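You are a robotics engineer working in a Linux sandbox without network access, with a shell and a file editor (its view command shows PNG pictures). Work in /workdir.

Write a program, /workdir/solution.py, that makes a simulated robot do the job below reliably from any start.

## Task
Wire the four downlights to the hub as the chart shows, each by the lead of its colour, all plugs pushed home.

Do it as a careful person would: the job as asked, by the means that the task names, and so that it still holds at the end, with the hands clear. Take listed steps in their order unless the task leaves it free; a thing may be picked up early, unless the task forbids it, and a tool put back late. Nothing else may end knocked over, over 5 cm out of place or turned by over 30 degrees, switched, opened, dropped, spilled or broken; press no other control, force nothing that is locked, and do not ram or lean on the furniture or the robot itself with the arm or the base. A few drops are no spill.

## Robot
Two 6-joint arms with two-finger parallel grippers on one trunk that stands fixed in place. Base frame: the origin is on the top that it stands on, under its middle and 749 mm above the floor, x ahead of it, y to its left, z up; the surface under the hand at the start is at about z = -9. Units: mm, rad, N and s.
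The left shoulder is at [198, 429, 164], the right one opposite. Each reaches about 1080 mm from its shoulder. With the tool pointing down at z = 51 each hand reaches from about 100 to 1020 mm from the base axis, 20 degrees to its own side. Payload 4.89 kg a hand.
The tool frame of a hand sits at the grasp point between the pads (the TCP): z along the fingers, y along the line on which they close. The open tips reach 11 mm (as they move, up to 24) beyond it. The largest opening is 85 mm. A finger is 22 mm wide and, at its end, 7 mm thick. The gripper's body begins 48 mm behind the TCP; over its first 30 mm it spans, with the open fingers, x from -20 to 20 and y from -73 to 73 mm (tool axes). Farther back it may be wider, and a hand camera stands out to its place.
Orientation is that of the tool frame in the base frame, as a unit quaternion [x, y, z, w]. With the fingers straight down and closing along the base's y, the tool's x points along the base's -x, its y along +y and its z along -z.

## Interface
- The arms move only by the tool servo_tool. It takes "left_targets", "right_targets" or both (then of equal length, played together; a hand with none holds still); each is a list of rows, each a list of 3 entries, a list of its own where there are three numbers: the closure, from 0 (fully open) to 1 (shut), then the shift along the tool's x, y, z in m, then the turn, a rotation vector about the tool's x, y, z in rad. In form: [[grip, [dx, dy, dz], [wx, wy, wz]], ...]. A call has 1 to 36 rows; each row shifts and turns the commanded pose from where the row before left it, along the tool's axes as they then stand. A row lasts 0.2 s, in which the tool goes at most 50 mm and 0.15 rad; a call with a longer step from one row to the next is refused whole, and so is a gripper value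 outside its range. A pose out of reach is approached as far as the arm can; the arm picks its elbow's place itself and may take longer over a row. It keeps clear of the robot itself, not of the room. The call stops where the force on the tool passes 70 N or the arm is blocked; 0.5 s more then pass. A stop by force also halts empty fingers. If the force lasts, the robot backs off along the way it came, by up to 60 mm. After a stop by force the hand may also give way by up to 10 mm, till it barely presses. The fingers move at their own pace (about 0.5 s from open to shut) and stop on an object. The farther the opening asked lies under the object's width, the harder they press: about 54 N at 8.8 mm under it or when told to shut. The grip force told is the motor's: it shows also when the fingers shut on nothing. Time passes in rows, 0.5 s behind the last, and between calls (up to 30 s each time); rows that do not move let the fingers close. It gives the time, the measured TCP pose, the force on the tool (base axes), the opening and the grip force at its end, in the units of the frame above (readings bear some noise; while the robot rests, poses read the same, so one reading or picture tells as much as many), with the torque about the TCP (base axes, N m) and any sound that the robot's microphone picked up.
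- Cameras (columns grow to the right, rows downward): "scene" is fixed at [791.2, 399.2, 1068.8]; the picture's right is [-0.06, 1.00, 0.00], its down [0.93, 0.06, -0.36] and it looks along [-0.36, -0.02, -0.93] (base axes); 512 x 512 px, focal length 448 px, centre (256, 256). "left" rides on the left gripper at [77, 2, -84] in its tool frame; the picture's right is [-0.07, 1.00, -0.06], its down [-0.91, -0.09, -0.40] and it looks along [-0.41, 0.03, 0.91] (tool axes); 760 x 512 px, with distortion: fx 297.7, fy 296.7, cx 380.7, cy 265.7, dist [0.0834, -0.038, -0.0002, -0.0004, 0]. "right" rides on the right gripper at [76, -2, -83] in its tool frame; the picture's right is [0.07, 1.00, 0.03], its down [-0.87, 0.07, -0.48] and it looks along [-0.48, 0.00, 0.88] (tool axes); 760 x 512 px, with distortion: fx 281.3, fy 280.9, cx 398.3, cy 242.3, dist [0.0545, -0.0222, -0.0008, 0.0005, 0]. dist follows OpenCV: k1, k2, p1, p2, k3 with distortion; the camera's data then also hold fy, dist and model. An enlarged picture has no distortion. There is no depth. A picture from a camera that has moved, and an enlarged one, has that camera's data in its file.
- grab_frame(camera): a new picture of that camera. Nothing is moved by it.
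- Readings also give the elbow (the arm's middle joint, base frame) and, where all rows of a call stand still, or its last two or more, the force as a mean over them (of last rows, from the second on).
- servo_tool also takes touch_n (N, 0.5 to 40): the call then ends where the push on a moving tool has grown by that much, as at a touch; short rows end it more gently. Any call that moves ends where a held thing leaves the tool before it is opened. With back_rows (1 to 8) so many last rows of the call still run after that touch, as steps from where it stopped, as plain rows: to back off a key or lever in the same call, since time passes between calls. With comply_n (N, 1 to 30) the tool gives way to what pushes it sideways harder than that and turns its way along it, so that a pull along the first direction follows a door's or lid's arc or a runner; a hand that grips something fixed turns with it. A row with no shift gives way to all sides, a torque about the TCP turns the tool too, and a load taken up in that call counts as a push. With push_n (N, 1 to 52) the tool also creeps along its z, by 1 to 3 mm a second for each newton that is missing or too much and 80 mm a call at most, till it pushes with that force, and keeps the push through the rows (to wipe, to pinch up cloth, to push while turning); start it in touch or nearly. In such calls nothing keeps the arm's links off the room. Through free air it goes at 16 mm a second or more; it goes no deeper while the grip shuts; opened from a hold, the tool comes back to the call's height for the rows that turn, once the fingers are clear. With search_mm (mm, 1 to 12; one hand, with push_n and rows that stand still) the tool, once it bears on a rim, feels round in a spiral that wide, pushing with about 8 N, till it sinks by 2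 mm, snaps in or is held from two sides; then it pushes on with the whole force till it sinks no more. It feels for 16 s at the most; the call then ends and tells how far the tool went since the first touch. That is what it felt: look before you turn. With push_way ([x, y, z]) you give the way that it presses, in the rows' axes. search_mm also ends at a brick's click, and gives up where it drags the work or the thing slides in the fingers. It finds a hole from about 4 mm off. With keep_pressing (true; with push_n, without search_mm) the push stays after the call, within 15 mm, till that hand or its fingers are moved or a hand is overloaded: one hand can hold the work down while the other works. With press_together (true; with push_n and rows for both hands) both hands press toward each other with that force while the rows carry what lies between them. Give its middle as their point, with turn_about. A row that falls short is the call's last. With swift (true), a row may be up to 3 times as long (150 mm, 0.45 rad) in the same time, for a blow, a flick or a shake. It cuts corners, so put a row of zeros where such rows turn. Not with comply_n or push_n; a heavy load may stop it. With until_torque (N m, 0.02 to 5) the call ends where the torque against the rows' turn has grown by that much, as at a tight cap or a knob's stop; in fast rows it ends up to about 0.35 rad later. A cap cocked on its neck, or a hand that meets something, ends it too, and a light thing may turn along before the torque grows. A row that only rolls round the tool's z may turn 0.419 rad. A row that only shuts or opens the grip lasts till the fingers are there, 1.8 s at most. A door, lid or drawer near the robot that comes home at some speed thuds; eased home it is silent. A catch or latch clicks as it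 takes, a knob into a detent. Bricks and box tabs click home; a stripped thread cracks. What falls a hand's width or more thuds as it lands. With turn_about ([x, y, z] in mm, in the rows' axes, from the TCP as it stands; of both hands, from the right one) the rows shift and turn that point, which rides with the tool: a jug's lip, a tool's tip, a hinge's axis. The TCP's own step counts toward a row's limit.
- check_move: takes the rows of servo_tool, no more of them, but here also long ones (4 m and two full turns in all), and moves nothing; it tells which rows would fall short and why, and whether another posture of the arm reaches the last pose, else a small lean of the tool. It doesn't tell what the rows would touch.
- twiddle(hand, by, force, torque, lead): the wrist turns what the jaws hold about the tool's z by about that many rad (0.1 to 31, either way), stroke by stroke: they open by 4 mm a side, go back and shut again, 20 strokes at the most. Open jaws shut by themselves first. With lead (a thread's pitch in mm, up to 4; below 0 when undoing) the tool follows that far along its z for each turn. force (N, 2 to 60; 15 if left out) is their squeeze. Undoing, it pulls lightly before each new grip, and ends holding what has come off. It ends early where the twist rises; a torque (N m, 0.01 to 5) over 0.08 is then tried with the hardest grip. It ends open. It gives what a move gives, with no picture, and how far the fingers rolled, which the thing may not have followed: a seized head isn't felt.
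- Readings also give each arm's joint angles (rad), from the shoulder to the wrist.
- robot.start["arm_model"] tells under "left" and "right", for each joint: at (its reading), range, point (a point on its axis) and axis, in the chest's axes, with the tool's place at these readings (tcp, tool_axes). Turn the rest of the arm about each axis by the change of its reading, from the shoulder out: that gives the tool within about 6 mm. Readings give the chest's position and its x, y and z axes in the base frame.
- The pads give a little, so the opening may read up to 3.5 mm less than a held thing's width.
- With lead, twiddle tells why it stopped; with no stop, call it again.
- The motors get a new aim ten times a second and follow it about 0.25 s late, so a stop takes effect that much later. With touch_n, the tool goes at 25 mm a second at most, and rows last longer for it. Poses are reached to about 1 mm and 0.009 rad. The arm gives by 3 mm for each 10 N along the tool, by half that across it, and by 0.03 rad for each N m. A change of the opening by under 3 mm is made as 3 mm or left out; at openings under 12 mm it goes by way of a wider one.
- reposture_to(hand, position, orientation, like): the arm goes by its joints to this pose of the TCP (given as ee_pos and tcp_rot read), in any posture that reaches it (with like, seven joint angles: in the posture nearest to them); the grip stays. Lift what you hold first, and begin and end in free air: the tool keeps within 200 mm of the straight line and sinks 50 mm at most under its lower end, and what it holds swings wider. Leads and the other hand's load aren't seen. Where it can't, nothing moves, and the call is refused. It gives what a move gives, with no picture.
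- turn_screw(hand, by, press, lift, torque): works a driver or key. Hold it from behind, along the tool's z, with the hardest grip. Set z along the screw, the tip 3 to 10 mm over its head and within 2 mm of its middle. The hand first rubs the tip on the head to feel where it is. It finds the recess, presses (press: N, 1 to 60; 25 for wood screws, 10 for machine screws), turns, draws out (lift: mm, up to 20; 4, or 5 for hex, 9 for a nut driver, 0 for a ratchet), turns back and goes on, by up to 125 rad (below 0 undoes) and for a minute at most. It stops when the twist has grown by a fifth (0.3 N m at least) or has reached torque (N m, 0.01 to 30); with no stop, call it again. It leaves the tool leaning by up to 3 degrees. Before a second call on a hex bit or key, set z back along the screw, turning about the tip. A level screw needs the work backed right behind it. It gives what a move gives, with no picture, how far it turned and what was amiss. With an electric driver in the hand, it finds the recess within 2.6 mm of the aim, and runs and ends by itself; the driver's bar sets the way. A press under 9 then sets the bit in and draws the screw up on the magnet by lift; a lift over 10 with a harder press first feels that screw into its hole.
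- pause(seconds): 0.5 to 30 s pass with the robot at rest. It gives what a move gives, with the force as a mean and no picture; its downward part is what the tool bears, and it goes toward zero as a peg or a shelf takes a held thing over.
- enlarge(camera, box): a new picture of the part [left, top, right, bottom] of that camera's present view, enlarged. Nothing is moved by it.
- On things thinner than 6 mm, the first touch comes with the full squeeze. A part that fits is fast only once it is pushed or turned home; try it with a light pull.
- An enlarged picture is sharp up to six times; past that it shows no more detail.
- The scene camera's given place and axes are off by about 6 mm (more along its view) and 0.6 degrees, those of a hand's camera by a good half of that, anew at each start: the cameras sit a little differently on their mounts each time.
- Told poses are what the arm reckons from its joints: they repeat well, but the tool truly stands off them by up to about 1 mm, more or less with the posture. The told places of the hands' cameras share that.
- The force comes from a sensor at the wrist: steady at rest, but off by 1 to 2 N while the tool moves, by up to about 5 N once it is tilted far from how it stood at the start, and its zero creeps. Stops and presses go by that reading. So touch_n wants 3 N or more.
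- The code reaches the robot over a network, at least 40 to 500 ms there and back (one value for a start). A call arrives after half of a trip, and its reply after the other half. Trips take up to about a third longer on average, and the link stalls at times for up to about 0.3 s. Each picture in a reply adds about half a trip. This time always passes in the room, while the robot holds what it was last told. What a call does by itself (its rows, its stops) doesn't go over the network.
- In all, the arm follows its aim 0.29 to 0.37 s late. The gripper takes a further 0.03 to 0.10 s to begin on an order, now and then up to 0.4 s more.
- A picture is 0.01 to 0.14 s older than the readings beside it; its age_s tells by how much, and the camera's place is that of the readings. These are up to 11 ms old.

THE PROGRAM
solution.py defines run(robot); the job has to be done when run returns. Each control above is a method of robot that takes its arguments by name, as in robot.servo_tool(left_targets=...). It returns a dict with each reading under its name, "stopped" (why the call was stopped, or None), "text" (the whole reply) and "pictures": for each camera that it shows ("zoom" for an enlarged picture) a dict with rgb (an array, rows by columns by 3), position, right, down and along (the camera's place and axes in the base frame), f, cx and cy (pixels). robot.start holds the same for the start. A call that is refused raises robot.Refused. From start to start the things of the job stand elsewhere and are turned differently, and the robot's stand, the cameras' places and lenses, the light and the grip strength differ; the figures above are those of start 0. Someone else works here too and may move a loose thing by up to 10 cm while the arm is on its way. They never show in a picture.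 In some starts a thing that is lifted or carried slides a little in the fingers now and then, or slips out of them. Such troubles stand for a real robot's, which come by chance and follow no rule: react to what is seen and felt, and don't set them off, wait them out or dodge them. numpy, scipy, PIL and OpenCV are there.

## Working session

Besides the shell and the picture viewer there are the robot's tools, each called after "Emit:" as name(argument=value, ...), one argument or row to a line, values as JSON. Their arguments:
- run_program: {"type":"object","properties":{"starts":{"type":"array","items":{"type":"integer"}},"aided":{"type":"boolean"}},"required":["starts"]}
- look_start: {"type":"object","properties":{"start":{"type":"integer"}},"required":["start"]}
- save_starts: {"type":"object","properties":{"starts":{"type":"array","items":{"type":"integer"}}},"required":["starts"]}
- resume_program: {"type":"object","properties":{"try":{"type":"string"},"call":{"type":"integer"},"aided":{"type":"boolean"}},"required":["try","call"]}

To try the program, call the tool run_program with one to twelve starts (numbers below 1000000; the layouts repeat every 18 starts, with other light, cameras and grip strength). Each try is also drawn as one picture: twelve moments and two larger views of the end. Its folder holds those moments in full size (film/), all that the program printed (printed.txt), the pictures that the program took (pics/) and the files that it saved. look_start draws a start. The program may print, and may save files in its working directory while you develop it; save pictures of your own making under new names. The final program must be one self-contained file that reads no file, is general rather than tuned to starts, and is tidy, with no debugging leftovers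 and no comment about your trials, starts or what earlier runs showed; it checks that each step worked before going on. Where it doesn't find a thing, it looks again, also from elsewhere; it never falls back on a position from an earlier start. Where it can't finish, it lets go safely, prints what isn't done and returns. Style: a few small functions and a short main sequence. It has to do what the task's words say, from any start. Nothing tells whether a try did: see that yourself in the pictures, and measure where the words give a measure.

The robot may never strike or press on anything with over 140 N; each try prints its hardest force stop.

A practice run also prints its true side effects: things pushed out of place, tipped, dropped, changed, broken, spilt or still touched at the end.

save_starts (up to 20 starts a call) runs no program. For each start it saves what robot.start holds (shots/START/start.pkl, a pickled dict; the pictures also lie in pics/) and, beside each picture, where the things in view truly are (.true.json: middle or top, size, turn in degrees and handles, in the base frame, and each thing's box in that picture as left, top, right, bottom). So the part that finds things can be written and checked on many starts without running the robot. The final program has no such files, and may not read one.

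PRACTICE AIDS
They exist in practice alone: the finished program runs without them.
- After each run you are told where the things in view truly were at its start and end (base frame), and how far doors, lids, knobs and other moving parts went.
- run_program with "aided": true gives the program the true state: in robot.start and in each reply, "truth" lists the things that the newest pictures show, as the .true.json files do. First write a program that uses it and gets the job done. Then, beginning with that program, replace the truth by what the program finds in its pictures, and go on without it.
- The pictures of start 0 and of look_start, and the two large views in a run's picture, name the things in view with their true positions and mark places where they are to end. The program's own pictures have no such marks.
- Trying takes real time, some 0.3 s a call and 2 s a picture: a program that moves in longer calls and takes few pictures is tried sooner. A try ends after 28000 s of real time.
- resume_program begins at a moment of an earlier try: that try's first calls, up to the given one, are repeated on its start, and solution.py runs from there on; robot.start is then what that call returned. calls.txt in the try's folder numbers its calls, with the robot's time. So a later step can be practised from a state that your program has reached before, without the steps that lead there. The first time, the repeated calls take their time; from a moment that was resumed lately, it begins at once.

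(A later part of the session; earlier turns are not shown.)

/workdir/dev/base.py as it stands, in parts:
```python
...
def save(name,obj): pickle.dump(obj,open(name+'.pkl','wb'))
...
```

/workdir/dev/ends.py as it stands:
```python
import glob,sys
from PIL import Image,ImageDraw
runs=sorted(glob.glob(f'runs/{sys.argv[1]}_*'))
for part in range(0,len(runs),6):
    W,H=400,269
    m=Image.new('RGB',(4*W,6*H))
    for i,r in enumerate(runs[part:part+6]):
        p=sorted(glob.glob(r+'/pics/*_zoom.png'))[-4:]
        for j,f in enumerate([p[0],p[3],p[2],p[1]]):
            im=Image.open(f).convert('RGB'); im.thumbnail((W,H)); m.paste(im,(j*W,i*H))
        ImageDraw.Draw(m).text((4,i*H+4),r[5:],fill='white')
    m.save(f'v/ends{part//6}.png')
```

View /workdir/v/ends0.png

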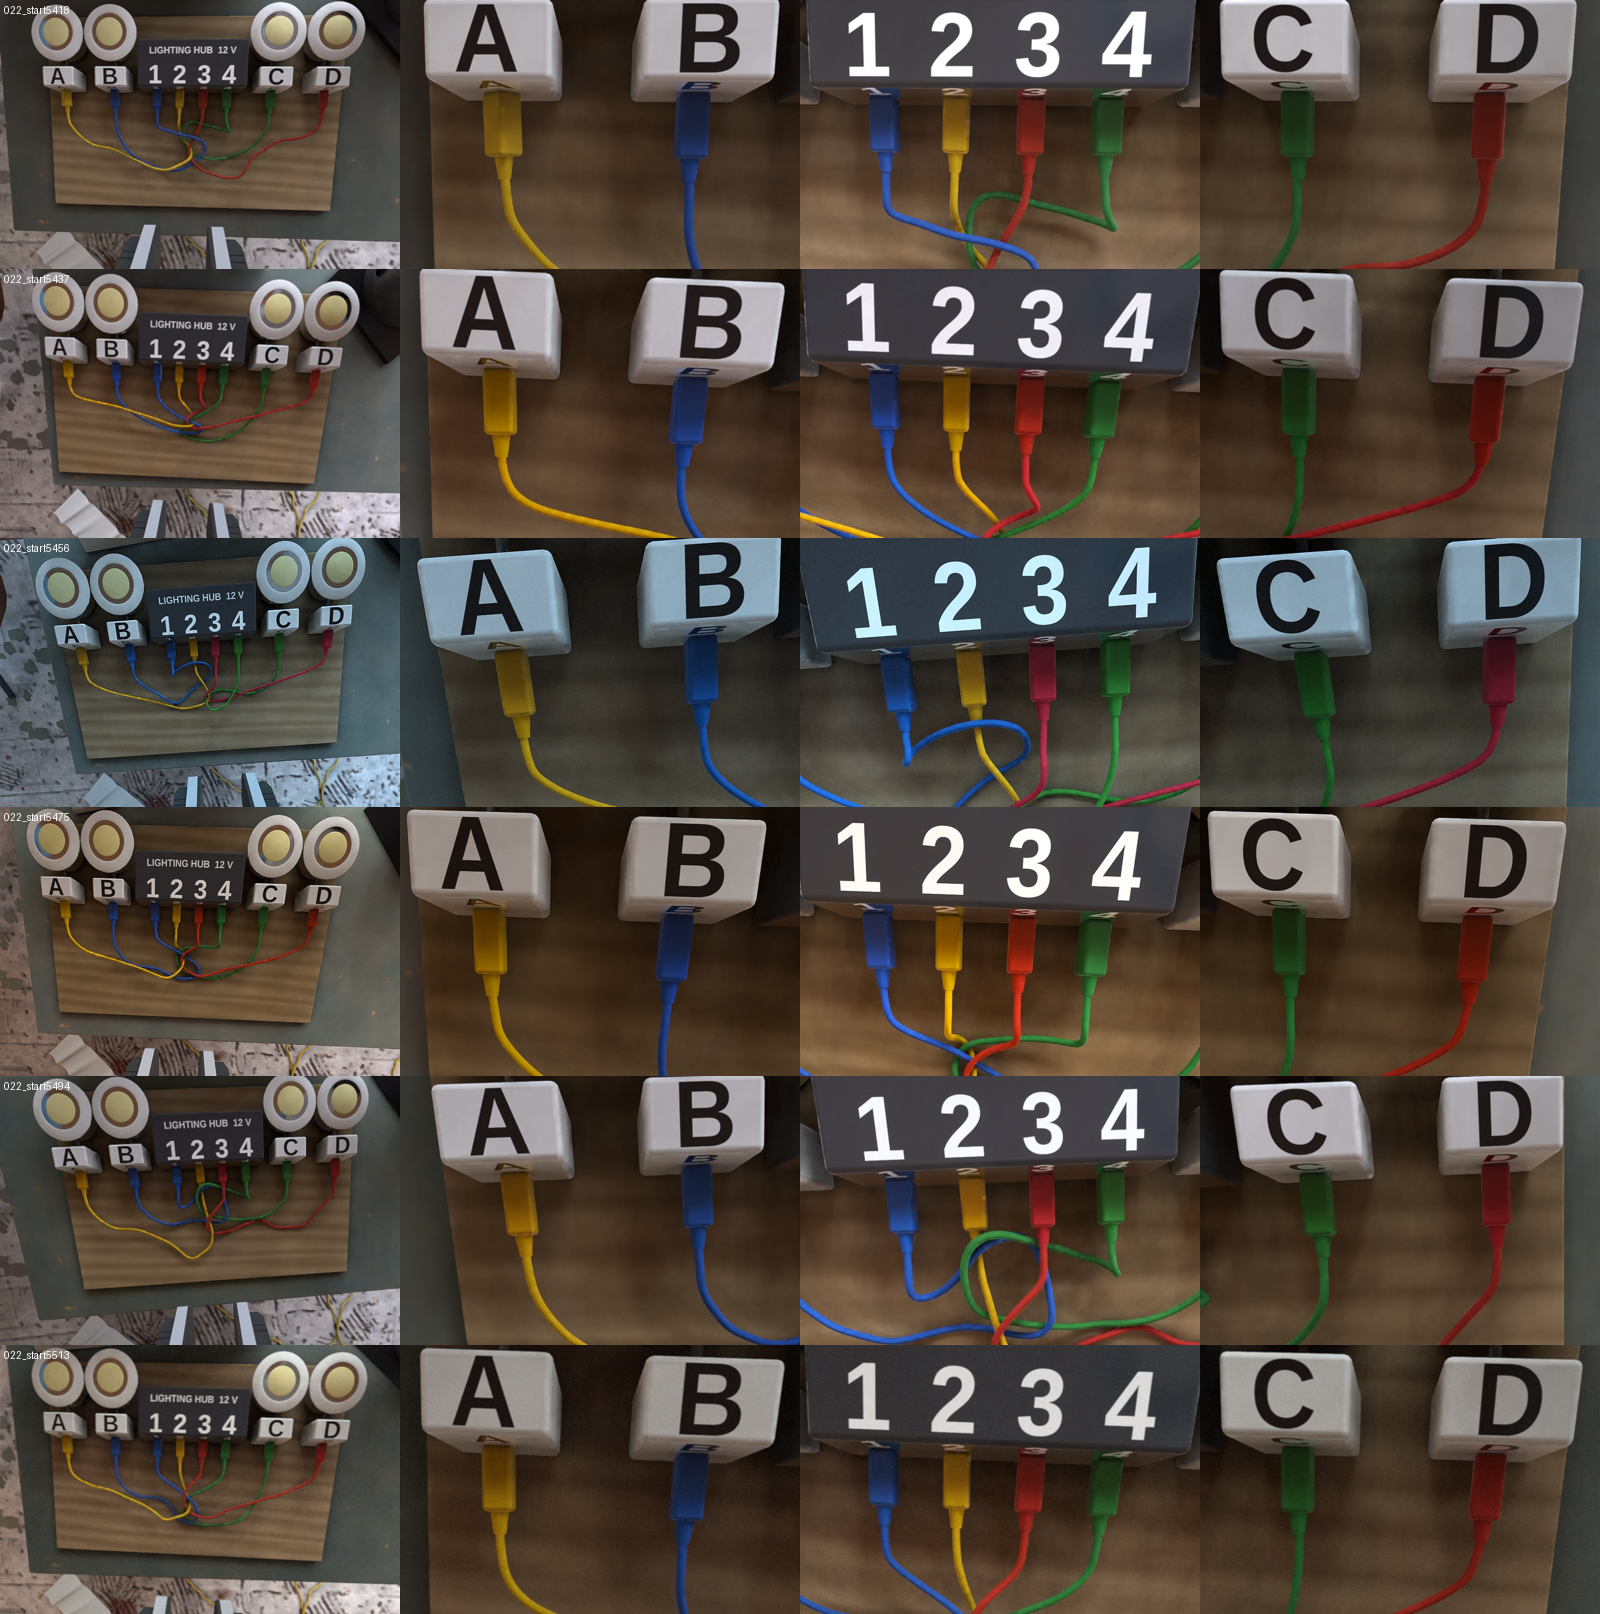

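View /workdir/v/ends1.png

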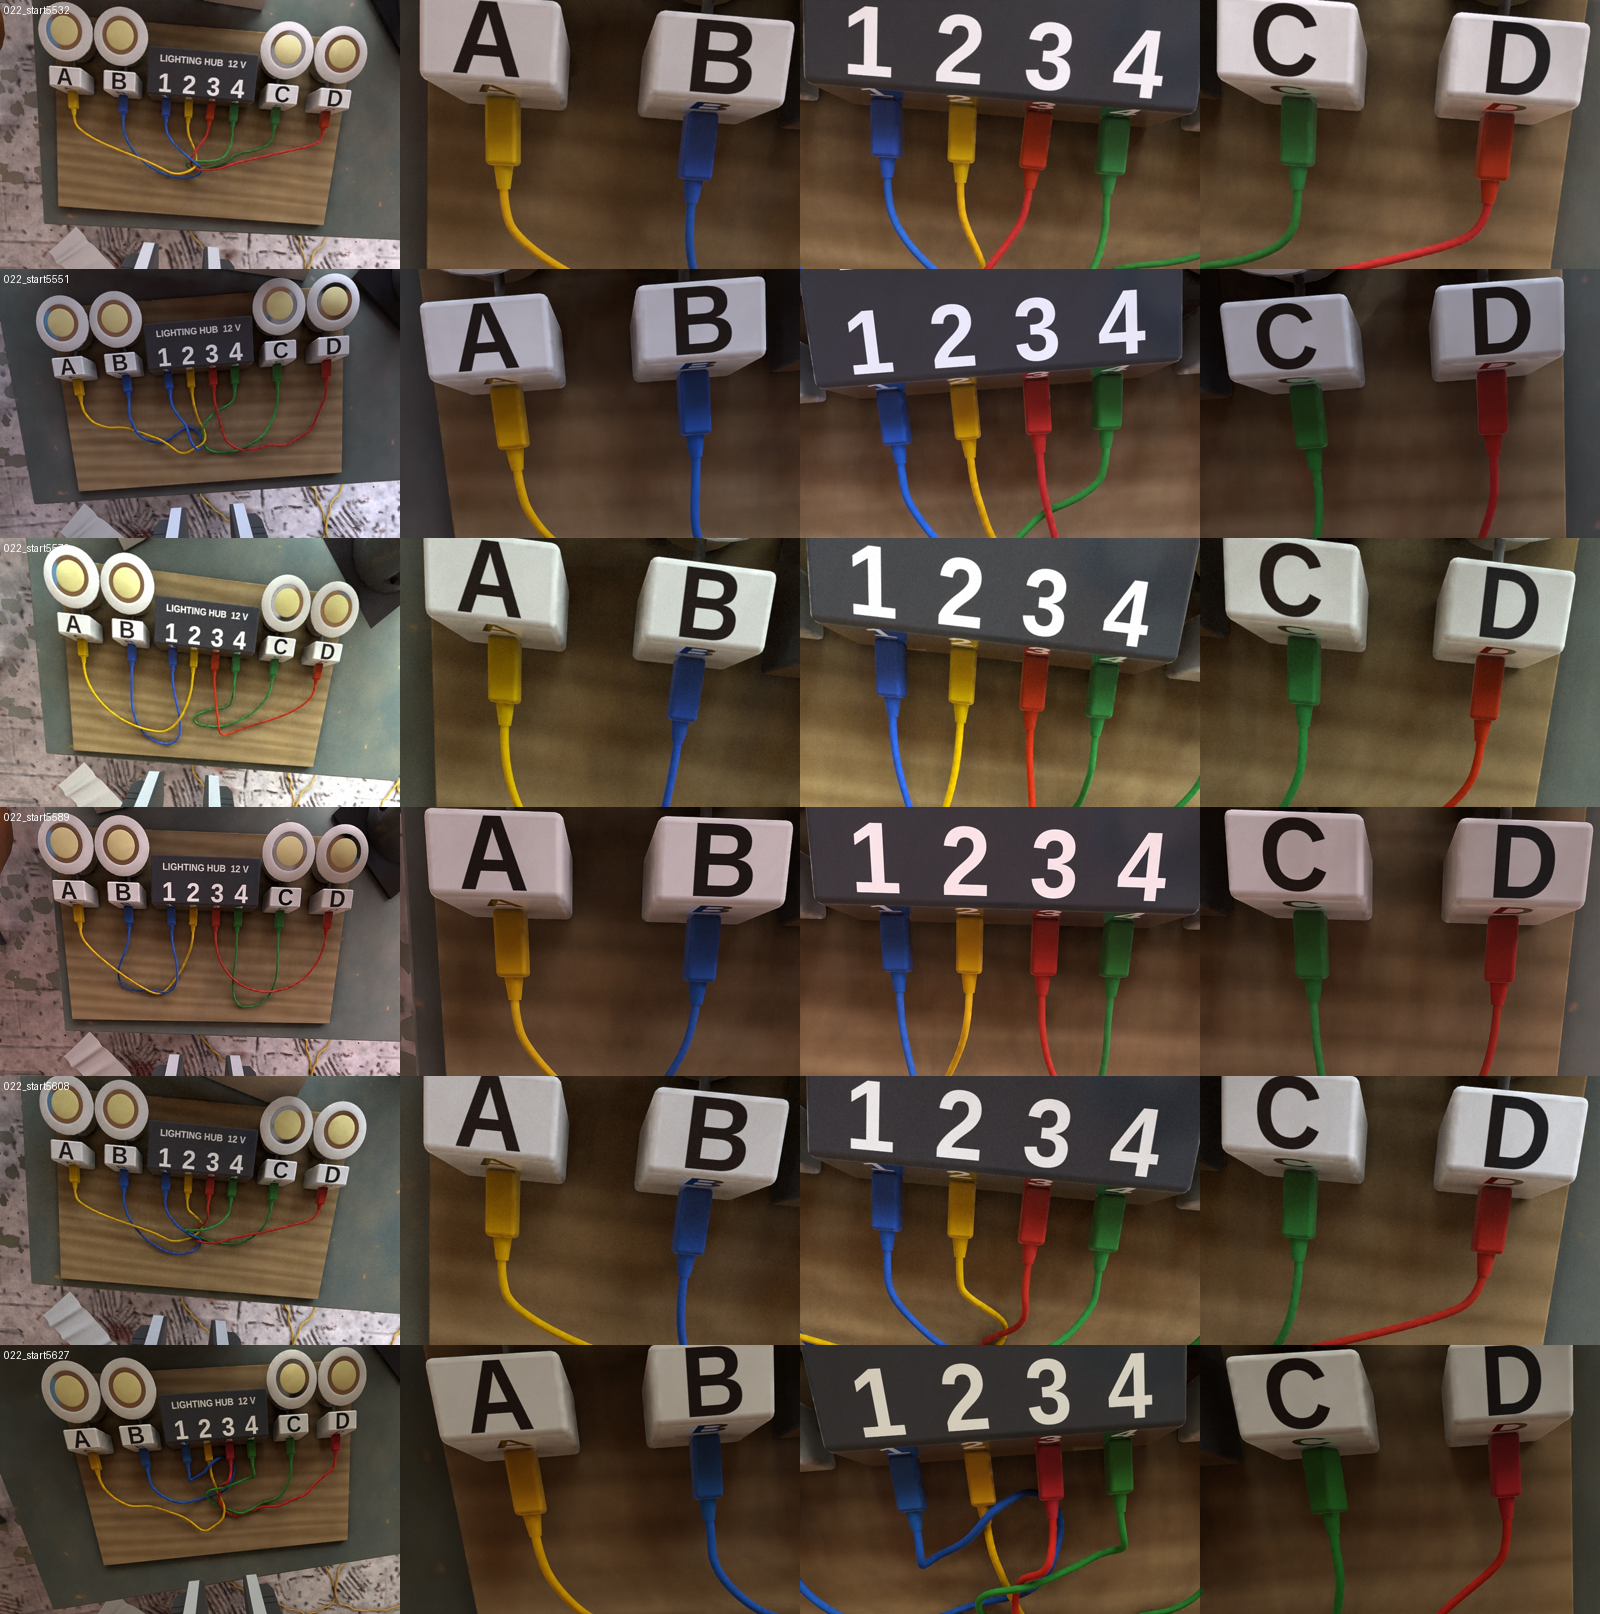

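```bash
cd /workdir && cat > dev/charts.py <<'E'
import glob,sys
from PIL import Image,ImageDraw
runs=sorted(glob.glob(f'runs/{sys.argv[1]}_*'))
W,H=500,300
m=Image.new('RGB',(3*W,4*H))
for i,r in enumerate(runs):
    f=sorted(glob.glob(r+'/pics/*_zoom.png'))[8]
    im=Image.open(f).convert('RGB'); im.thumbnail((W,340)); m.paste(im,(i%3*W,i//3*H))
    ImageDraw.Draw(m).text((i%3*W+4,i//3*H+4),r[5:],fill='white')
m.save('v/charts.png')
E
python dev/charts.py 022
```

```text
(no output)
```

View /workdir/v/charts.png

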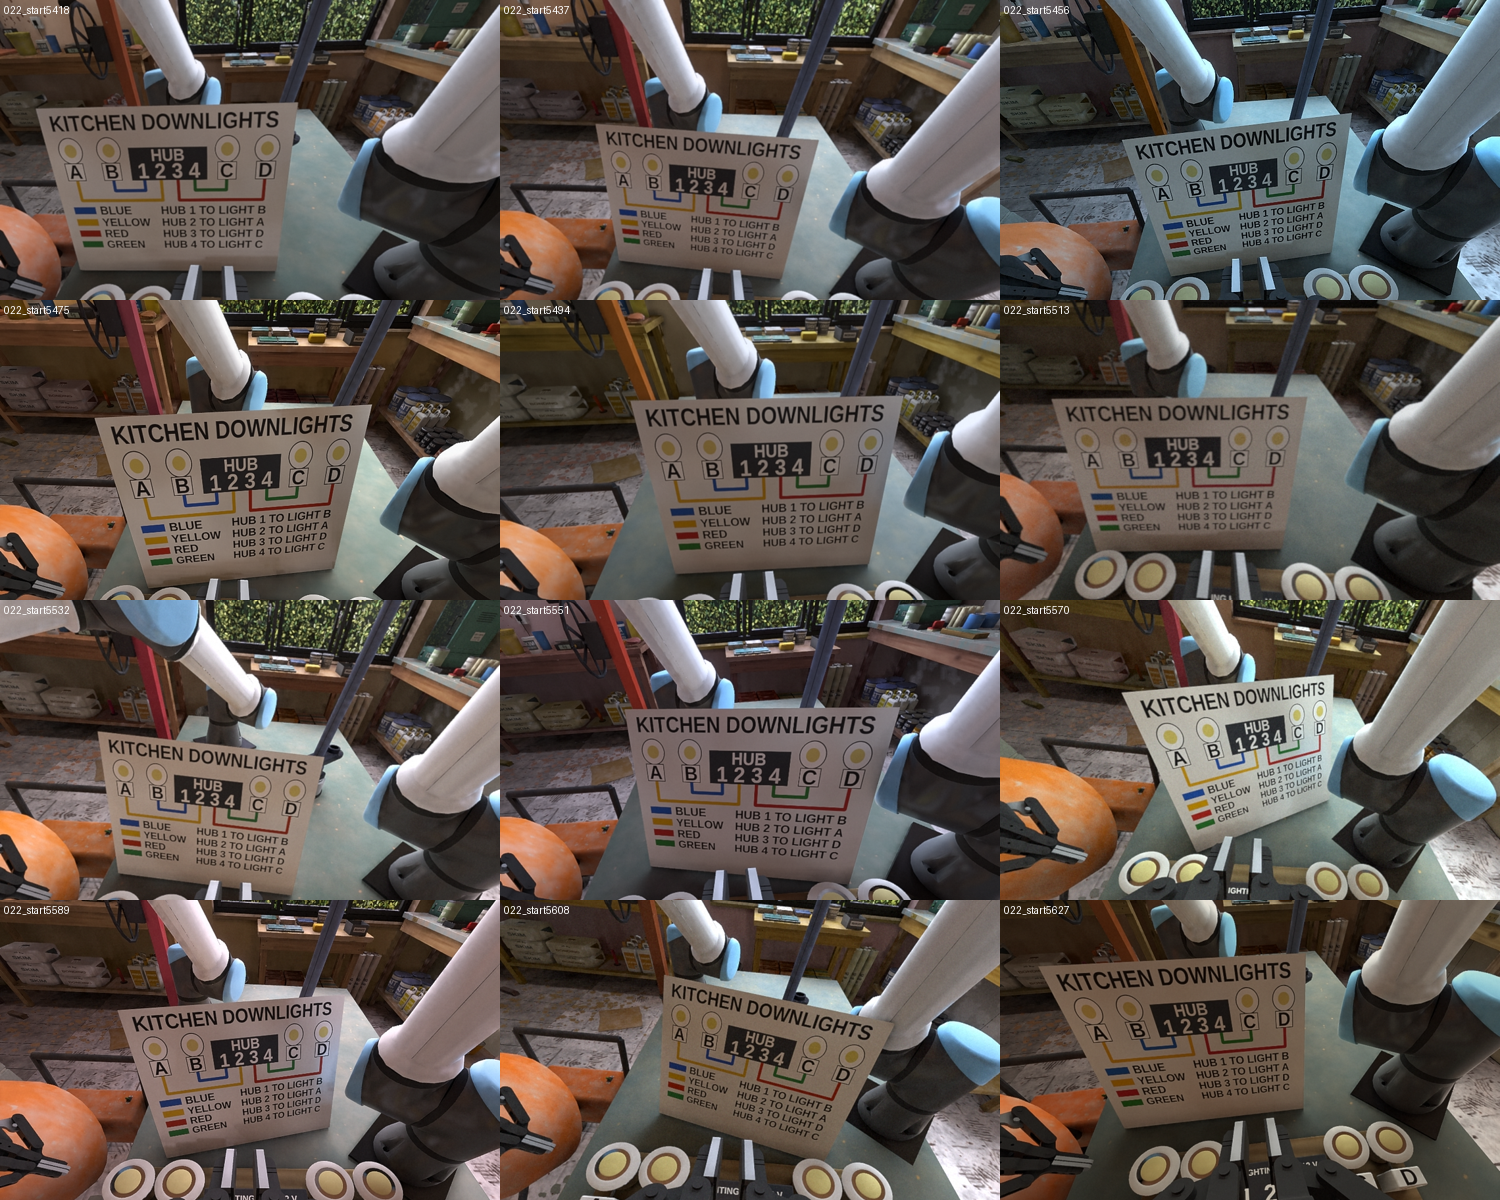

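Emit:
run_program(
  starts=[5646,5665,5684,5703,5722,5741,720010,810004,90016,45013,630006,270001],
)

```text
start 5646: the program ran to its end; ended at 463 s after 250 calls; force stops 0; side effects: none; picture: runs/023_start5646/film.png
truly, at the start (base frame, mm): blue lead middle [607.0, 281.0, 13.0]; blue plug middle [729.0, 153.0, 15.0], turned 32.0 degrees; blue plug middle [480.0, 380.0, 16.0], turned -173.0 degrees; yellow lead middle [616.0, 338.0, 12.0]; yellow plug middle [751.0, 229.0, 15.0], turned 169.0 degrees; yellow plug middle [498.0, 469.0, 15.0], turned 164.0 degrees; red lead middle [610.0, 312.0, 12.0]; red plug middle [744.0, 187.0, 15.0], turned 127.0 degrees; red plug middle [476.0, 434.0, 15.0], turned -167.0 degrees; green lead middle [540.0, 260.0, 12.0]; green plug middle [649.0, 150.0, 15.0], turned 148.0 degrees; green plug middle [409.0, 365.0, 15.0], turned 167.0 degrees; wiring chart middle [280.0, 8.0, 127.0], turned 120.0 degrees; downlight board middle [533.0, 241.0, 29.0], turned 137.0 degrees
truly, at the end (base frame, mm): blue lead middle [623.0, 246.0, 30.0]; blue plug middle [606.0, 141.0, 35.0], turned -43.0 degrees; blue plug middle [557.0, 187.0, 36.0], turned -51.0 degrees; yellow lead middle [635.0, 226.0, 36.0]; yellow plug middle [665.0, 87.0, 35.0], turned -44.0 degrees; yellow plug middle [530.0, 211.0, 35.0], turned -3.0 degrees; red lead middle [510.0, 332.0, 32.0]; red plug middle [504.0, 235.0, 35.0], turned -14.0 degrees; red plug middle [369.0, 360.0, 35.0], turned -91.0 degrees; green lead middle [522.0, 304.0, 25.0]; green plug middle [477.0, 260.0, 35.0], turned -63.0 degrees; green plug middle [427.0, 306.0, 35.0], turned 2.0 degrees; downlight board middle [533.0, 241.0, 29.0],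 turned 137.0 degrees
All eight plugs are home.

start 5665: the program ran to its end; ended at 517 s after 282 calls; force stops 0; side effects: none; picture: runs/023_start5665/film.png
truly, at the start (base frame, mm): blue lead middle [617.0, 366.0, 14.0]; blue plug middle [751.0, 235.0, 16.0], turned 100.0 degrees; blue plug middle [474.0, 456.0, 17.0], turned -166.0 degrees; yellow lead middle [631.0, 404.0, 13.0]; yellow plug middle [778.0, 296.0, 16.0], turned 154.0 degrees; yellow plug middle [507.0, 534.0, 16.0], turned 154.0 degrees; red lead middle [624.0, 368.0, 16.0]; red plug middle [771.0, 251.0, 16.0], turned -147.0 degrees; red plug middle [505.0, 500.0, 18.0], turned 125.0 degrees; green lead middle [563.0, 345.0, 13.0]; green plug middle [638.0, 198.0, 16.0], turned 139.0 degrees; green plug middle [444.0, 468.0, 16.0], turned -179.0 degrees; wiring chart middle [316.0, 59.0, 128.0], turned 127.0 degrees; downlight board middle [546.0, 301.0, 30.0], turned 140.0 degrees
truly, at the end (base frame, mm): blue lead middle [625.0, 311.0, 27.0]; blue plug middle [627.0, 199.0, 37.0], turned -40.0 degrees; blue plug middle [572.0, 244.0, 38.0], turned -55.0 degrees; yellow lead middle [653.0, 285.0, 29.0]; yellow plug middle [691.0, 145.0, 37.0], turned 153.0 degrees; yellow plug middle [543.0, 268.0, 37.0], turned 53.0 degrees; red lead middle [511.0, 391.0, 29.0]; red plug middle [515.0, 292.0, 38.0], turned 57.0 degrees; red plug middle [367.0, 416.0, 36.0], turned 45.0 degrees; green lead middle [536.0, 372.0, 26.0]; green plug middle [486.0, 317.0, 37.0], turned 164.0 degrees; green plug middle [431.0, 362.0, 37.0], turned 141.0 degrees; downlight board middle [545.0, 300.0, 30.0], turned 140.0 degrees
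Trying again: something is in the way of the red lead
All eight plugs are home.

start 5684: the program ran to its end; ended at 530 s after 286 calls; force stops 0; side effects: none; picture: runs/023_start5684/film.png
truly, at the start (base frame, mm): blue lead middle [650.0, 320.0, 13.0]; blue plug middle [724.0, 161.0, 13.0], turned 76.0 degrees; blue plug middle [498.0, 399.0, 13.0], turned 79.0 degrees; yellow lead middle [618.0, 376.0, 12.0]; yellow plug middle [752.0, 244.0, 13.0], turned 58.0 degrees; yellow plug middle [494.0, 514.0, 13.0], turned 109.0 degrees; red lead middle [619.0, 337.0, 10.0]; red plug middle [749.0, 195.0, 13.0], turned -44.0 degrees; red plug middle [480.0, 464.0, 13.0], turned -21.0 degrees; green lead middle [533.0, 280.0, 10.0]; green plug middle [632.0, 142.0, 13.0], turned 32.0 degrees; green plug middle [408.0, 396.0, 13.0], turned 14.0 degrees; wiring chart middle [285.0, 51.0, 116.0], turned 138.0 degrees; downlight board middle [523.0, 262.0, 29.0], turned 134.0 degrees
truly, at the end (base frame, mm): blue lead middle [601.0, 261.0, 30.0]; blue plug middle [599.0, 145.0, 36.0], turned -122.0 degrees; blue plug middle [546.0, 199.0, 36.0], turned -59.0 degrees; yellow lead middle [622.0, 228.0, 32.0]; yellow plug middle [661.0, 80.0, 36.0], turned -43.0 degrees; yellow plug middle [518.0, 229.0, 36.0], turned -29.0 degrees; red lead middle [493.0, 359.0, 27.0]; red plug middle [490.0, 258.0, 36.0], turned -90.0 degrees; red plug middle [347.0, 407.0, 36.0], turned 132.0 degrees; green lead middle [527.0, 341.0, 23.0]; green plug middle [462.0, 287.0, 36.0], turned -27.0 degrees; green plug middle [409.0, 342.0, 36.0], turned 41.0 degrees; downlight board middle [524.0, 262.0, 29.0], turned 134.0 degrees
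Trying again: the green plug has to be taken anew
Trying again: the green plug has to be taken anew
All eight plugs are home.

start 5703: the program ran to its end; ended at 466 s after 269 calls; force stops 0; side effects: none; picture: runs/023_start5703/film.png
truly, at the start (base frame, mm): blue lead middle [527.0, 278.0, 7.0]; blue plug middle [642.0, 137.0, 10.0], turned 75.0 degrees; blue plug middle [409.0, 425.0, 10.0], turned -101.0 degrees; yellow lead middle [551.0, 348.0, 7.0]; yellow plug middle [680.0, 206.0, 10.0], turned -19.0 degrees; yellow plug middle [433.0, 498.0, 10.0], turned -55.0 degrees; red lead middle [544.0, 312.0, 8.0]; red plug middle [667.0, 164.0, 10.0], turned -50.0 degrees; red plug middle [421.0, 460.0, 10.0], turned -51.0 degrees; green lead middle [451.0, 265.0, 7.0]; green plug middle [593.0, 138.0, 10.0], turned 8.0 degrees; green plug middle [322.0, 406.0, 10.0], turned -5.0 degrees; wiring chart middle [243.0, -10.0, 115.0], turned 127.0 degrees; downlight board middle [453.0, 250.0, 25.0], turned 130.0 degrees
truly, at the end (base frame, mm): blue lead middle [541.0, 240.0, 19.0]; blue plug middle [516.0, 134.0, 31.0], turned -112.0 degrees; blue plug middle [470.0, 189.0, 33.0], turned -84.0 degrees; yellow lead middle [557.0, 216.0, 26.0]; yellow plug middle [570.0, 69.0, 32.0], turned -52.0 degrees; yellow plug middle [446.0, 218.0, 31.0], turned 70.0 degrees; red lead middle [437.0, 346.0, 25.0]; red plug middle [421.0, 247.0, 32.0], turned 97.0 degrees; red plug middle [297.0, 397.0, 32.0], turned 130.0 degrees; green lead middle [451.0, 324.0, 19.0]; green plug middle [397.0, 277.0, 32.0], turned -53.0 degrees; green plug middle [351.0, 333.0, 32.0], turned 24.0 degrees; downlight board middle [453.0, 250.0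, 25.0], turned 130.0 degrees
All eight plugs are home.

start 5722: the program ran to its end; ended at 463 s after 259 calls; force stops 0; side effects: none; picture: runs/023_start5722/film.png
truly, at the start (base frame, mm): blue lead middle [551.0, 357.0, 13.0]; blue plug middle [661.0, 228.0, 16.0], turned 94.0 degrees; blue plug middle [407.0, 447.0, 16.0], turned -143.0 degrees; yellow lead middle [555.0, 417.0, 13.0]; yellow plug middle [695.0, 293.0, 16.0], turned -49.0 degrees; yellow plug middle [446.0, 551.0, 16.0], turned -148.0 degrees; red lead middle [561.0, 379.0, 13.0]; red plug middle [693.0, 242.0, 16.0], turned -79.0 degrees; red plug middle [422.0, 508.0, 16.0], turned -89.0 degrees; green lead middle [535.0, 417.0, 16.0]; green plug middle [575.0, 260.0, 16.0], turned -143.0 degrees; green plug middle [379.0, 471.0, 16.0], turned -173.0 degrees; wiring chart middle [277.0, 49.0, 124.0], turned 123.0 degrees; downlight board middle [471.0, 309.0, 30.0], turned 135.0 degrees
truly, at the end (base frame, mm): blue lead middle [551.0, 312.0, 25.0]; blue plug middle [545.0, 198.0, 37.0], turned -118.0 degrees; blue plug middle [493.0, 250.0, 38.0], turned -73.0 degrees; yellow lead middle [564.0, 280.0, 31.0]; yellow plug middle [604.0, 138.0, 38.0], turned -42.0 degrees; yellow plug middle [466.0, 277.0, 38.0], turned -59.0 degrees; red lead middle [445.0, 405.0, 29.0]; red plug middle [440.0, 304.0, 38.0], turned 144.0 degrees; red plug middle [301.0, 443.0, 37.0], turned 135.0 degrees; green lead middle [474.0, 391.0, 23.0]; green plug middle [412.0, 331.0, 37.0], turned 169.0 degrees; green plug middle [361.0, 382.0, 37.0], turned 22.0 degrees; downlight board middle [471.0, 309.0, 30.0], turned 135.0 degrees
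All eight plugs are home.

start 5741: the program ran to its end; ended at 572 s after 272 calls; force stops 0; side effects: none; picture: runs/023_start5741/film.png
truly, at the start (base frame, mm): blue lead middle [559.0, 240.0, 18.0]; blue plug middle [708.0, 136.0, 19.0], turned -143.0 degrees; blue plug middle [496.0, 374.0, 19.0], turned 172.0 degrees; yellow lead middle [616.0, 328.0, 17.0]; yellow plug middle [760.0, 201.0, 19.0], turned -16.0 degrees; yellow plug middle [512.0, 481.0, 19.0], turned -65.0 degrees; red lead middle [604.0, 283.0, 17.0]; red plug middle [758.0, 174.0, 19.0], turned 3.0 degrees; red plug middle [499.0, 438.0, 19.0], turned -96.0 degrees; green lead middle [534.0, 267.0, 16.0]; green plug middle [627.0, 109.0, 19.0], turned -83.0 degrees; green plug middle [394.0, 390.0, 19.0], turned -87.0 degrees; wiring chart middle [288.0, -2.0, 129.0], turned 119.0 degrees; downlight board middle [525.0, 239.0, 35.0], turned 129.0 degrees
truly, at the end (base frame, mm): blue lead middle [579.0, 202.0, 32.0]; blue plug middle [592.0, 115.0, 42.0], turned -50.0 degrees; blue plug middle [544.0, 174.0, 42.0], turned -60.0 degrees; yellow lead middle [645.0, 182.0, 33.0]; yellow plug middle [649.0, 45.0, 42.0], turned -50.0 degrees; yellow plug middle [517.0, 206.0, 42.0], turned 28.0 degrees; red lead middle [500.0, 364.0, 29.0]; red plug middle [492.0, 238.0, 42.0], turned 16.0 degrees; red plug middle [359.0, 398.0, 42.0], turned 129.0 degrees; green lead middle [507.0, 282.0, 32.0]; green plug middle [465.0, 269.0, 42.0], turned -45.0 degrees; green plug middle [417.0, 328.0, 42.0], turned 130.0 degrees; downlight board middle [526.0, 239.0, 35.0], turned 129.0 degrees; wiring chart middle [288.0, -2.0, 129.0], turned 119.0 degrees
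Trying again: the green plug has to be taken anew
All eight plugs are home.

start 720010: the program ran to its end; ended at 611 s after 330 calls; force stops 0; side effects: none; picture: runs/023_start720010/film.png
truly, at the start (base frame, mm): blue lead middle [616.0, 352.0, 19.0]; blue plug middle [766.0, 238.0, 19.0], turned 137.0 degrees; blue plug middle [511.0, 505.0, 19.0], turned 169.0 degrees; yellow lead middle [643.0, 446.0, 19.0]; yellow plug middle [776.0, 329.0, 19.0], turned 26.0 degrees; yellow plug middle [546.0, 609.0, 19.0], turned -68.0 degrees; red lead middle [667.0, 390.0, 16.0]; red plug middle [795.0, 266.0, 19.0], turned 24.0 degrees; red plug middle [537.0, 513.0, 19.0], turned -13.0 degrees; green lead middle [581.0, 396.0, 16.0]; green plug middle [670.0, 254.0, 19.0], turned -98.0 degrees; green plug middle [475.0, 531.0, 19.0], turned -129.0 degrees; wiring chart middle [296.0, 141.0, 126.0], turned 123.0 degrees; downlight board middle [568.0, 351.0, 34.0], turned 131.0 degrees
truly, at the end (base frame, mm): blue lead middle [674.0, 339.0, 30.0]; blue plug middle [635.0, 232.0, 41.0], turned -154.0 degrees; blue plug middle [586.0, 288.0, 42.0], turned -147.0 degrees; yellow lead middle [663.0, 315.0, 31.0]; yellow plug middle [693.0, 167.0, 41.0], turned 134.0 degrees; yellow plug middle [560.0, 318.0, 41.0], turned 114.0 degrees; red lead middle [541.0, 447.0, 30.0]; red plug middle [534.0, 347.0, 42.0], turned -25.0 degrees; red plug middle [401.0, 498.0, 41.0], turned -50.0 degrees; green lead middle [560.0, 431.0, 31.0]; green plug middle [508.0, 377.0, 42.0], turned -30.0 degrees; green plug middle [458.0, 433.0, 41.0], turned 150.0 degrees; downlight board middle [567.0, 350.0, 34.0], turned 131.0 degrees
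Trying again: something is in the way of the blue lead
Trying again: something is in the way of the blue lead
Trying again: the plug didn't go into socket 1
All eight plugs are home.

start 810004: the program ran to its end; ended at 472 s after 253 calls; force stops 0; side effects: none; picture: runs/023_start810004/film.png
truly, at the start (base frame, mm): blue lead middle [493.0, 326.0, 12.0]; blue plug middle [622.0, 246.0, 15.0], turned 134.0 degrees; blue plug middle [353.0, 385.0, 15.0], turned -162.0 degrees; yellow lead middle [544.0, 396.0, 12.0]; yellow plug middle [679.0, 296.0, 15.0], turned -176.0 degrees; yellow plug middle [415.0, 512.0, 15.0], turned -177.0 degrees; red lead middle [543.0, 361.0, 12.0]; red plug middle [664.0, 248.0, 15.0], turned 124.0 degrees; red plug middle [407.0, 447.0, 15.0], turned -164.0 degrees; green lead middle [479.0, 306.0, 12.0]; green plug middle [619.0, 208.0, 15.0], turned -171.0 degrees; green plug middle [362.0, 433.0, 15.0], turned 159.0 degrees; wiring chart middle [269.0, 56.0, 122.0], turned 139.0 degrees; downlight board middle [475.0, 285.0, 28.0], turned 140.0 degrees
truly, at the end (base frame, mm): blue lead middle [529.0, 291.0, 26.0]; blue plug middle [552.0, 191.0, 35.0], turned 141.0 degrees; blue plug middle [502.0, 233.0, 35.0], turned -41.0 degrees; yellow lead middle [579.0, 276.0, 25.0]; yellow plug middle [612.0, 141.0, 35.0], turned -57.0 degrees; yellow plug middle [474.0, 256.0, 34.0], turned 49.0 degrees; red lead middle [443.0, 375.0, 22.0]; red plug middle [448.0, 278.0, 35.0], turned -7.0 degrees; red plug middle [310.0, 393.0, 35.0], turned -42.0 degrees; green lead middle [463.0, 333.0, 27.0]; green plug middle [420.0, 301.0, 35.0], turned -15.0 degrees; green plug middle [370.0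, 343.0, 35.0], turned -40.0 degrees; downlight board middle [476.0, 285.0, 28.0], turned 140.0 degrees
All eight plugs are home.

start 90016: the program ran to its end; ended at 503 s after 264 calls; force stops 0; side effects: none; picture: runs/023_start90016/film.png
truly, at the start (base frame, mm): blue lead middle [548.0, 352.0, 13.0]; blue plug middle [671.0, 217.0, 16.0], turned -10.0 degrees; blue plug middle [400.0, 455.0, 16.0], turned -132.0 degrees; yellow lead middle [559.0, 423.0, 13.0]; yellow plug middle [697.0, 291.0, 16.0], turned -29.0 degrees; yellow plug middle [437.0, 566.0, 16.0], turned -91.0 degrees; red lead middle [560.0, 381.0, 13.0]; red plug middle [693.0, 242.0, 16.0], turned -52.0 degrees; red plug middle [418.0, 511.0, 16.0], turned -45.0 degrees; green lead middle [533.0, 418.0, 16.0]; green plug middle [575.0, 260.0, 16.0], turned -131.0 degrees; green plug middle [377.0, 478.0, 16.0], turned -175.0 degrees; wiring chart middle [277.0, 49.0, 124.0], turned 123.0 degrees; downlight board middle [471.0, 309.0, 30.0], turned 135.0 degrees
truly, at the end (base frame, mm): blue lead middle [554.0, 312.0, 24.0]; blue plug middle [545.0, 199.0, 37.0], turned -118.0 degrees; blue plug middle [494.0, 250.0, 38.0], turned -48.0 degrees; yellow lead middle [565.0, 280.0, 31.0]; yellow plug middle [605.0, 139.0, 38.0], turned -43.0 degrees; yellow plug middle [467.0, 277.0, 38.0], turned -56.0 degrees; red lead middle [446.0, 403.0, 29.0]; red plug middle [440.0, 304.0, 38.0], turned -14.0 degrees; red plug middle [301.0, 443.0, 38.0], turned -45.0 degrees; green lead middle [474.0, 393.0, 23.0]; green plug middle [413.0, 331.0, 38.0], turned -97.0 degrees; green plug middle [362.0, 383.0, 37.0], turned 65.0 degrees; downlight board middle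 [472.0, 309.0, 30.0], turned 135.0 degrees
All eight plugs are home.

start 45013: the program ran to its end; ended at 573 s after 293 calls; force stops 0; side effects: none; picture: runs/023_start45013/film.png
truly, at the start (base frame, mm): blue lead middle [617.0, 366.0, 14.0]; blue plug middle [751.0, 235.0, 16.0], turned 97.0 degrees; blue plug middle [470.0, 458.0, 17.0], turned -171.0 degrees; yellow lead middle [631.0, 404.0, 13.0]; yellow plug middle [778.0, 296.0, 16.0], turned 158.0 degrees; yellow plug middle [506.0, 535.0, 16.0], turned 158.0 degrees; red lead middle [624.0, 369.0, 16.0]; red plug middle [771.0, 252.0, 16.0], turned -152.0 degrees; red plug middle [504.0, 501.0, 18.0], turned 143.0 degrees; green lead middle [563.0, 346.0, 13.0]; green plug middle [638.0, 198.0, 16.0], turned 137.0 degrees; green plug middle [438.0, 468.0, 16.0], turned -177.0 degrees; wiring chart middle [316.0, 59.0, 128.0], turned 127.0 degrees; downlight board middle [546.0, 301.0, 30.0], turned 140.0 degrees
truly, at the end (base frame, mm): blue lead middle [626.0, 312.0, 28.0]; blue plug middle [628.0, 199.0, 37.0], turned -40.0 degrees; blue plug middle [574.0, 245.0, 38.0], turned -53.0 degrees; yellow lead middle [656.0, 285.0, 28.0]; yellow plug middle [691.0, 145.0, 37.0], turned -41.0 degrees; yellow plug middle [545.0, 270.0, 37.0], turned 74.0 degrees; red lead middle [513.0, 392.0, 30.0]; red plug middle [516.0, 294.0, 38.0], turned 65.0 degrees; red plug middle [370.0, 418.0, 37.0], turned 24.0 degrees; green lead middle [539.0, 372.0, 26.0]; green plug middle [488.0, 318.0, 37.0], turned -49.0 degrees; green plug middle [433.0, 365.0, 37.0], turned 141.0 degrees; downlight board middle [547.0, 301.0, 30.0], turned 140.0 degrees
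Trying again: the plug didn't go into socket D
All eight plugs are home.

start 630006: the program ran to its end; ended at 481 s after 268 calls; force stops 0; side effects: none; picture: runs/023_start630006/film.png
truly, at the start (base frame, mm): blue lead middle [611.0, 402.0, 9.0]; blue plug middle [757.0, 275.0, 12.0], turned -40.0 degrees; blue plug middle [459.0, 522.0, 12.0], turned -26.0 degrees; yellow lead middle [607.0, 471.0, 12.0]; yellow plug middle [772.0, 380.0, 12.0], turned 38.0 degrees; yellow plug middle [481.0, 610.0, 12.0], turned -105.0 degrees; red lead middle [632.0, 444.0, 9.0]; red plug middle [755.0, 315.0, 12.0], turned -120.0 degrees; red plug middle [477.0, 547.0, 12.0], turned -75.0 degrees; green lead middle [574.0, 430.0, 12.0]; green plug middle [668.0, 296.0, 12.0], turned -170.0 degrees; green plug middle [408.0, 484.0, 12.0], turned -145.0 degrees; wiring chart middle [410.0, 55.0, 116.0], turned 137.0 degrees; downlight board middle [543.0, 354.0, 27.0], turned 140.0 degrees
truly, at the end (base frame, mm): blue lead middle [627.0, 362.0, 26.0]; blue plug middle [630.0, 247.0, 35.0], turned -166.0 degrees; blue plug middle [572.0, 295.0, 35.0], turned -100.0 degrees; yellow lead middle [644.0, 332.0, 34.0]; yellow plug middle [698.0, 190.0, 35.0], turned -38.0 degrees; yellow plug middle [542.0, 321.0, 35.0], turned -40.0 degrees; red lead middle [505.0, 445.0, 33.0]; red plug middle [511.0, 346.0, 35.0], turned 140.0 degrees; red plug middle [354.0, 477.0, 35.0], turned 140.0 degrees; green lead middle [533.0, 432.0, 23.0]; green plug middle [480.0, 372.0, 35.0], turned 95.0 degrees; green plug middle [422.0, 420.0, 35.0], turned 140.0 degrees; downlight board middle [544.0, 354.0, 27.0], turned 140.0 degrees; wiring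 chart middle [410.0, 55.0, 116.0], turned 137.0 degrees
All eight plugs are home.

start 270001: the program ran to its end; ended at 480 s after 291 calls; force stops 0; side effects: none; picture: runs/023_start270001/film.png
truly, at the start (base frame, mm): blue lead middle [554.0, 335.0, 8.0]; blue plug middle [675.0, 189.0, 11.0], turned -46.0 degrees; blue plug middle [409.0, 445.0, 11.0], turned 28.0 degrees; yellow lead middle [546.0, 361.0, 11.0]; yellow plug middle [694.0, 278.0, 11.0], turned 45.0 degrees; yellow plug middle [458.0, 521.0, 11.0], turned 74.0 degrees; red lead middle [564.0, 351.0, 8.0]; red plug middle [713.0, 243.0, 11.0], turned 7.0 degrees; red plug middle [429.0, 486.0, 11.0], turned -38.0 degrees; green lead middle [481.0, 349.0, 8.0]; green plug middle [565.0, 195.0, 11.0], turned -99.0 degrees; green plug middle [314.0, 413.0, 11.0], turned 28.0 degrees; wiring chart middle [272.0, 10.0, 120.0], turned 130.0 degrees; downlight board middle [467.0, 290.0, 26.0], turned 134.0 degrees
truly, at the end (base frame, mm): blue lead middle [529.0, 283.0, 22.0]; blue plug middle [534.0, 167.0, 33.0], turned -125.0 degrees; blue plug middle [480.0, 219.0, 34.0], turned -44.0 degrees; yellow lead middle [544.0, 249.0, 29.0]; yellow plug middle [598.0, 105.0, 34.0], turned -41.0 degrees; yellow plug middle [451.0, 248.0, 33.0], turned 77.0 degrees; red lead middle [418.0, 374.0, 29.0]; red plug middle [422.0, 276.0, 35.0], turned 21.0 degrees; red plug middle [274.0, 420.0, 34.0], turned -44.0 degrees; green lead middle [452.0, 368.0, 18.0]; green plug middle [393.0, 304.0, 34.0], turned -40.0 degrees; green plug middle [339.0, 357.0, 34.0], turned -45.0 degrees; downlight board middle [455.0, 281.0, 26.0], turned 136.0 degrees
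All eight plugs are home.
```

```bash
cd /workdir && python dev/ends.py 023 && python dev/charts.py 023 && cmp solution.py runs/023_start5646/solution.py && cmp solution.py runs/022_start5418/solution.py && echo same; grep -nE "truth|open\(|pickle|DEV|log\(" solution.py
```

```text
same
```

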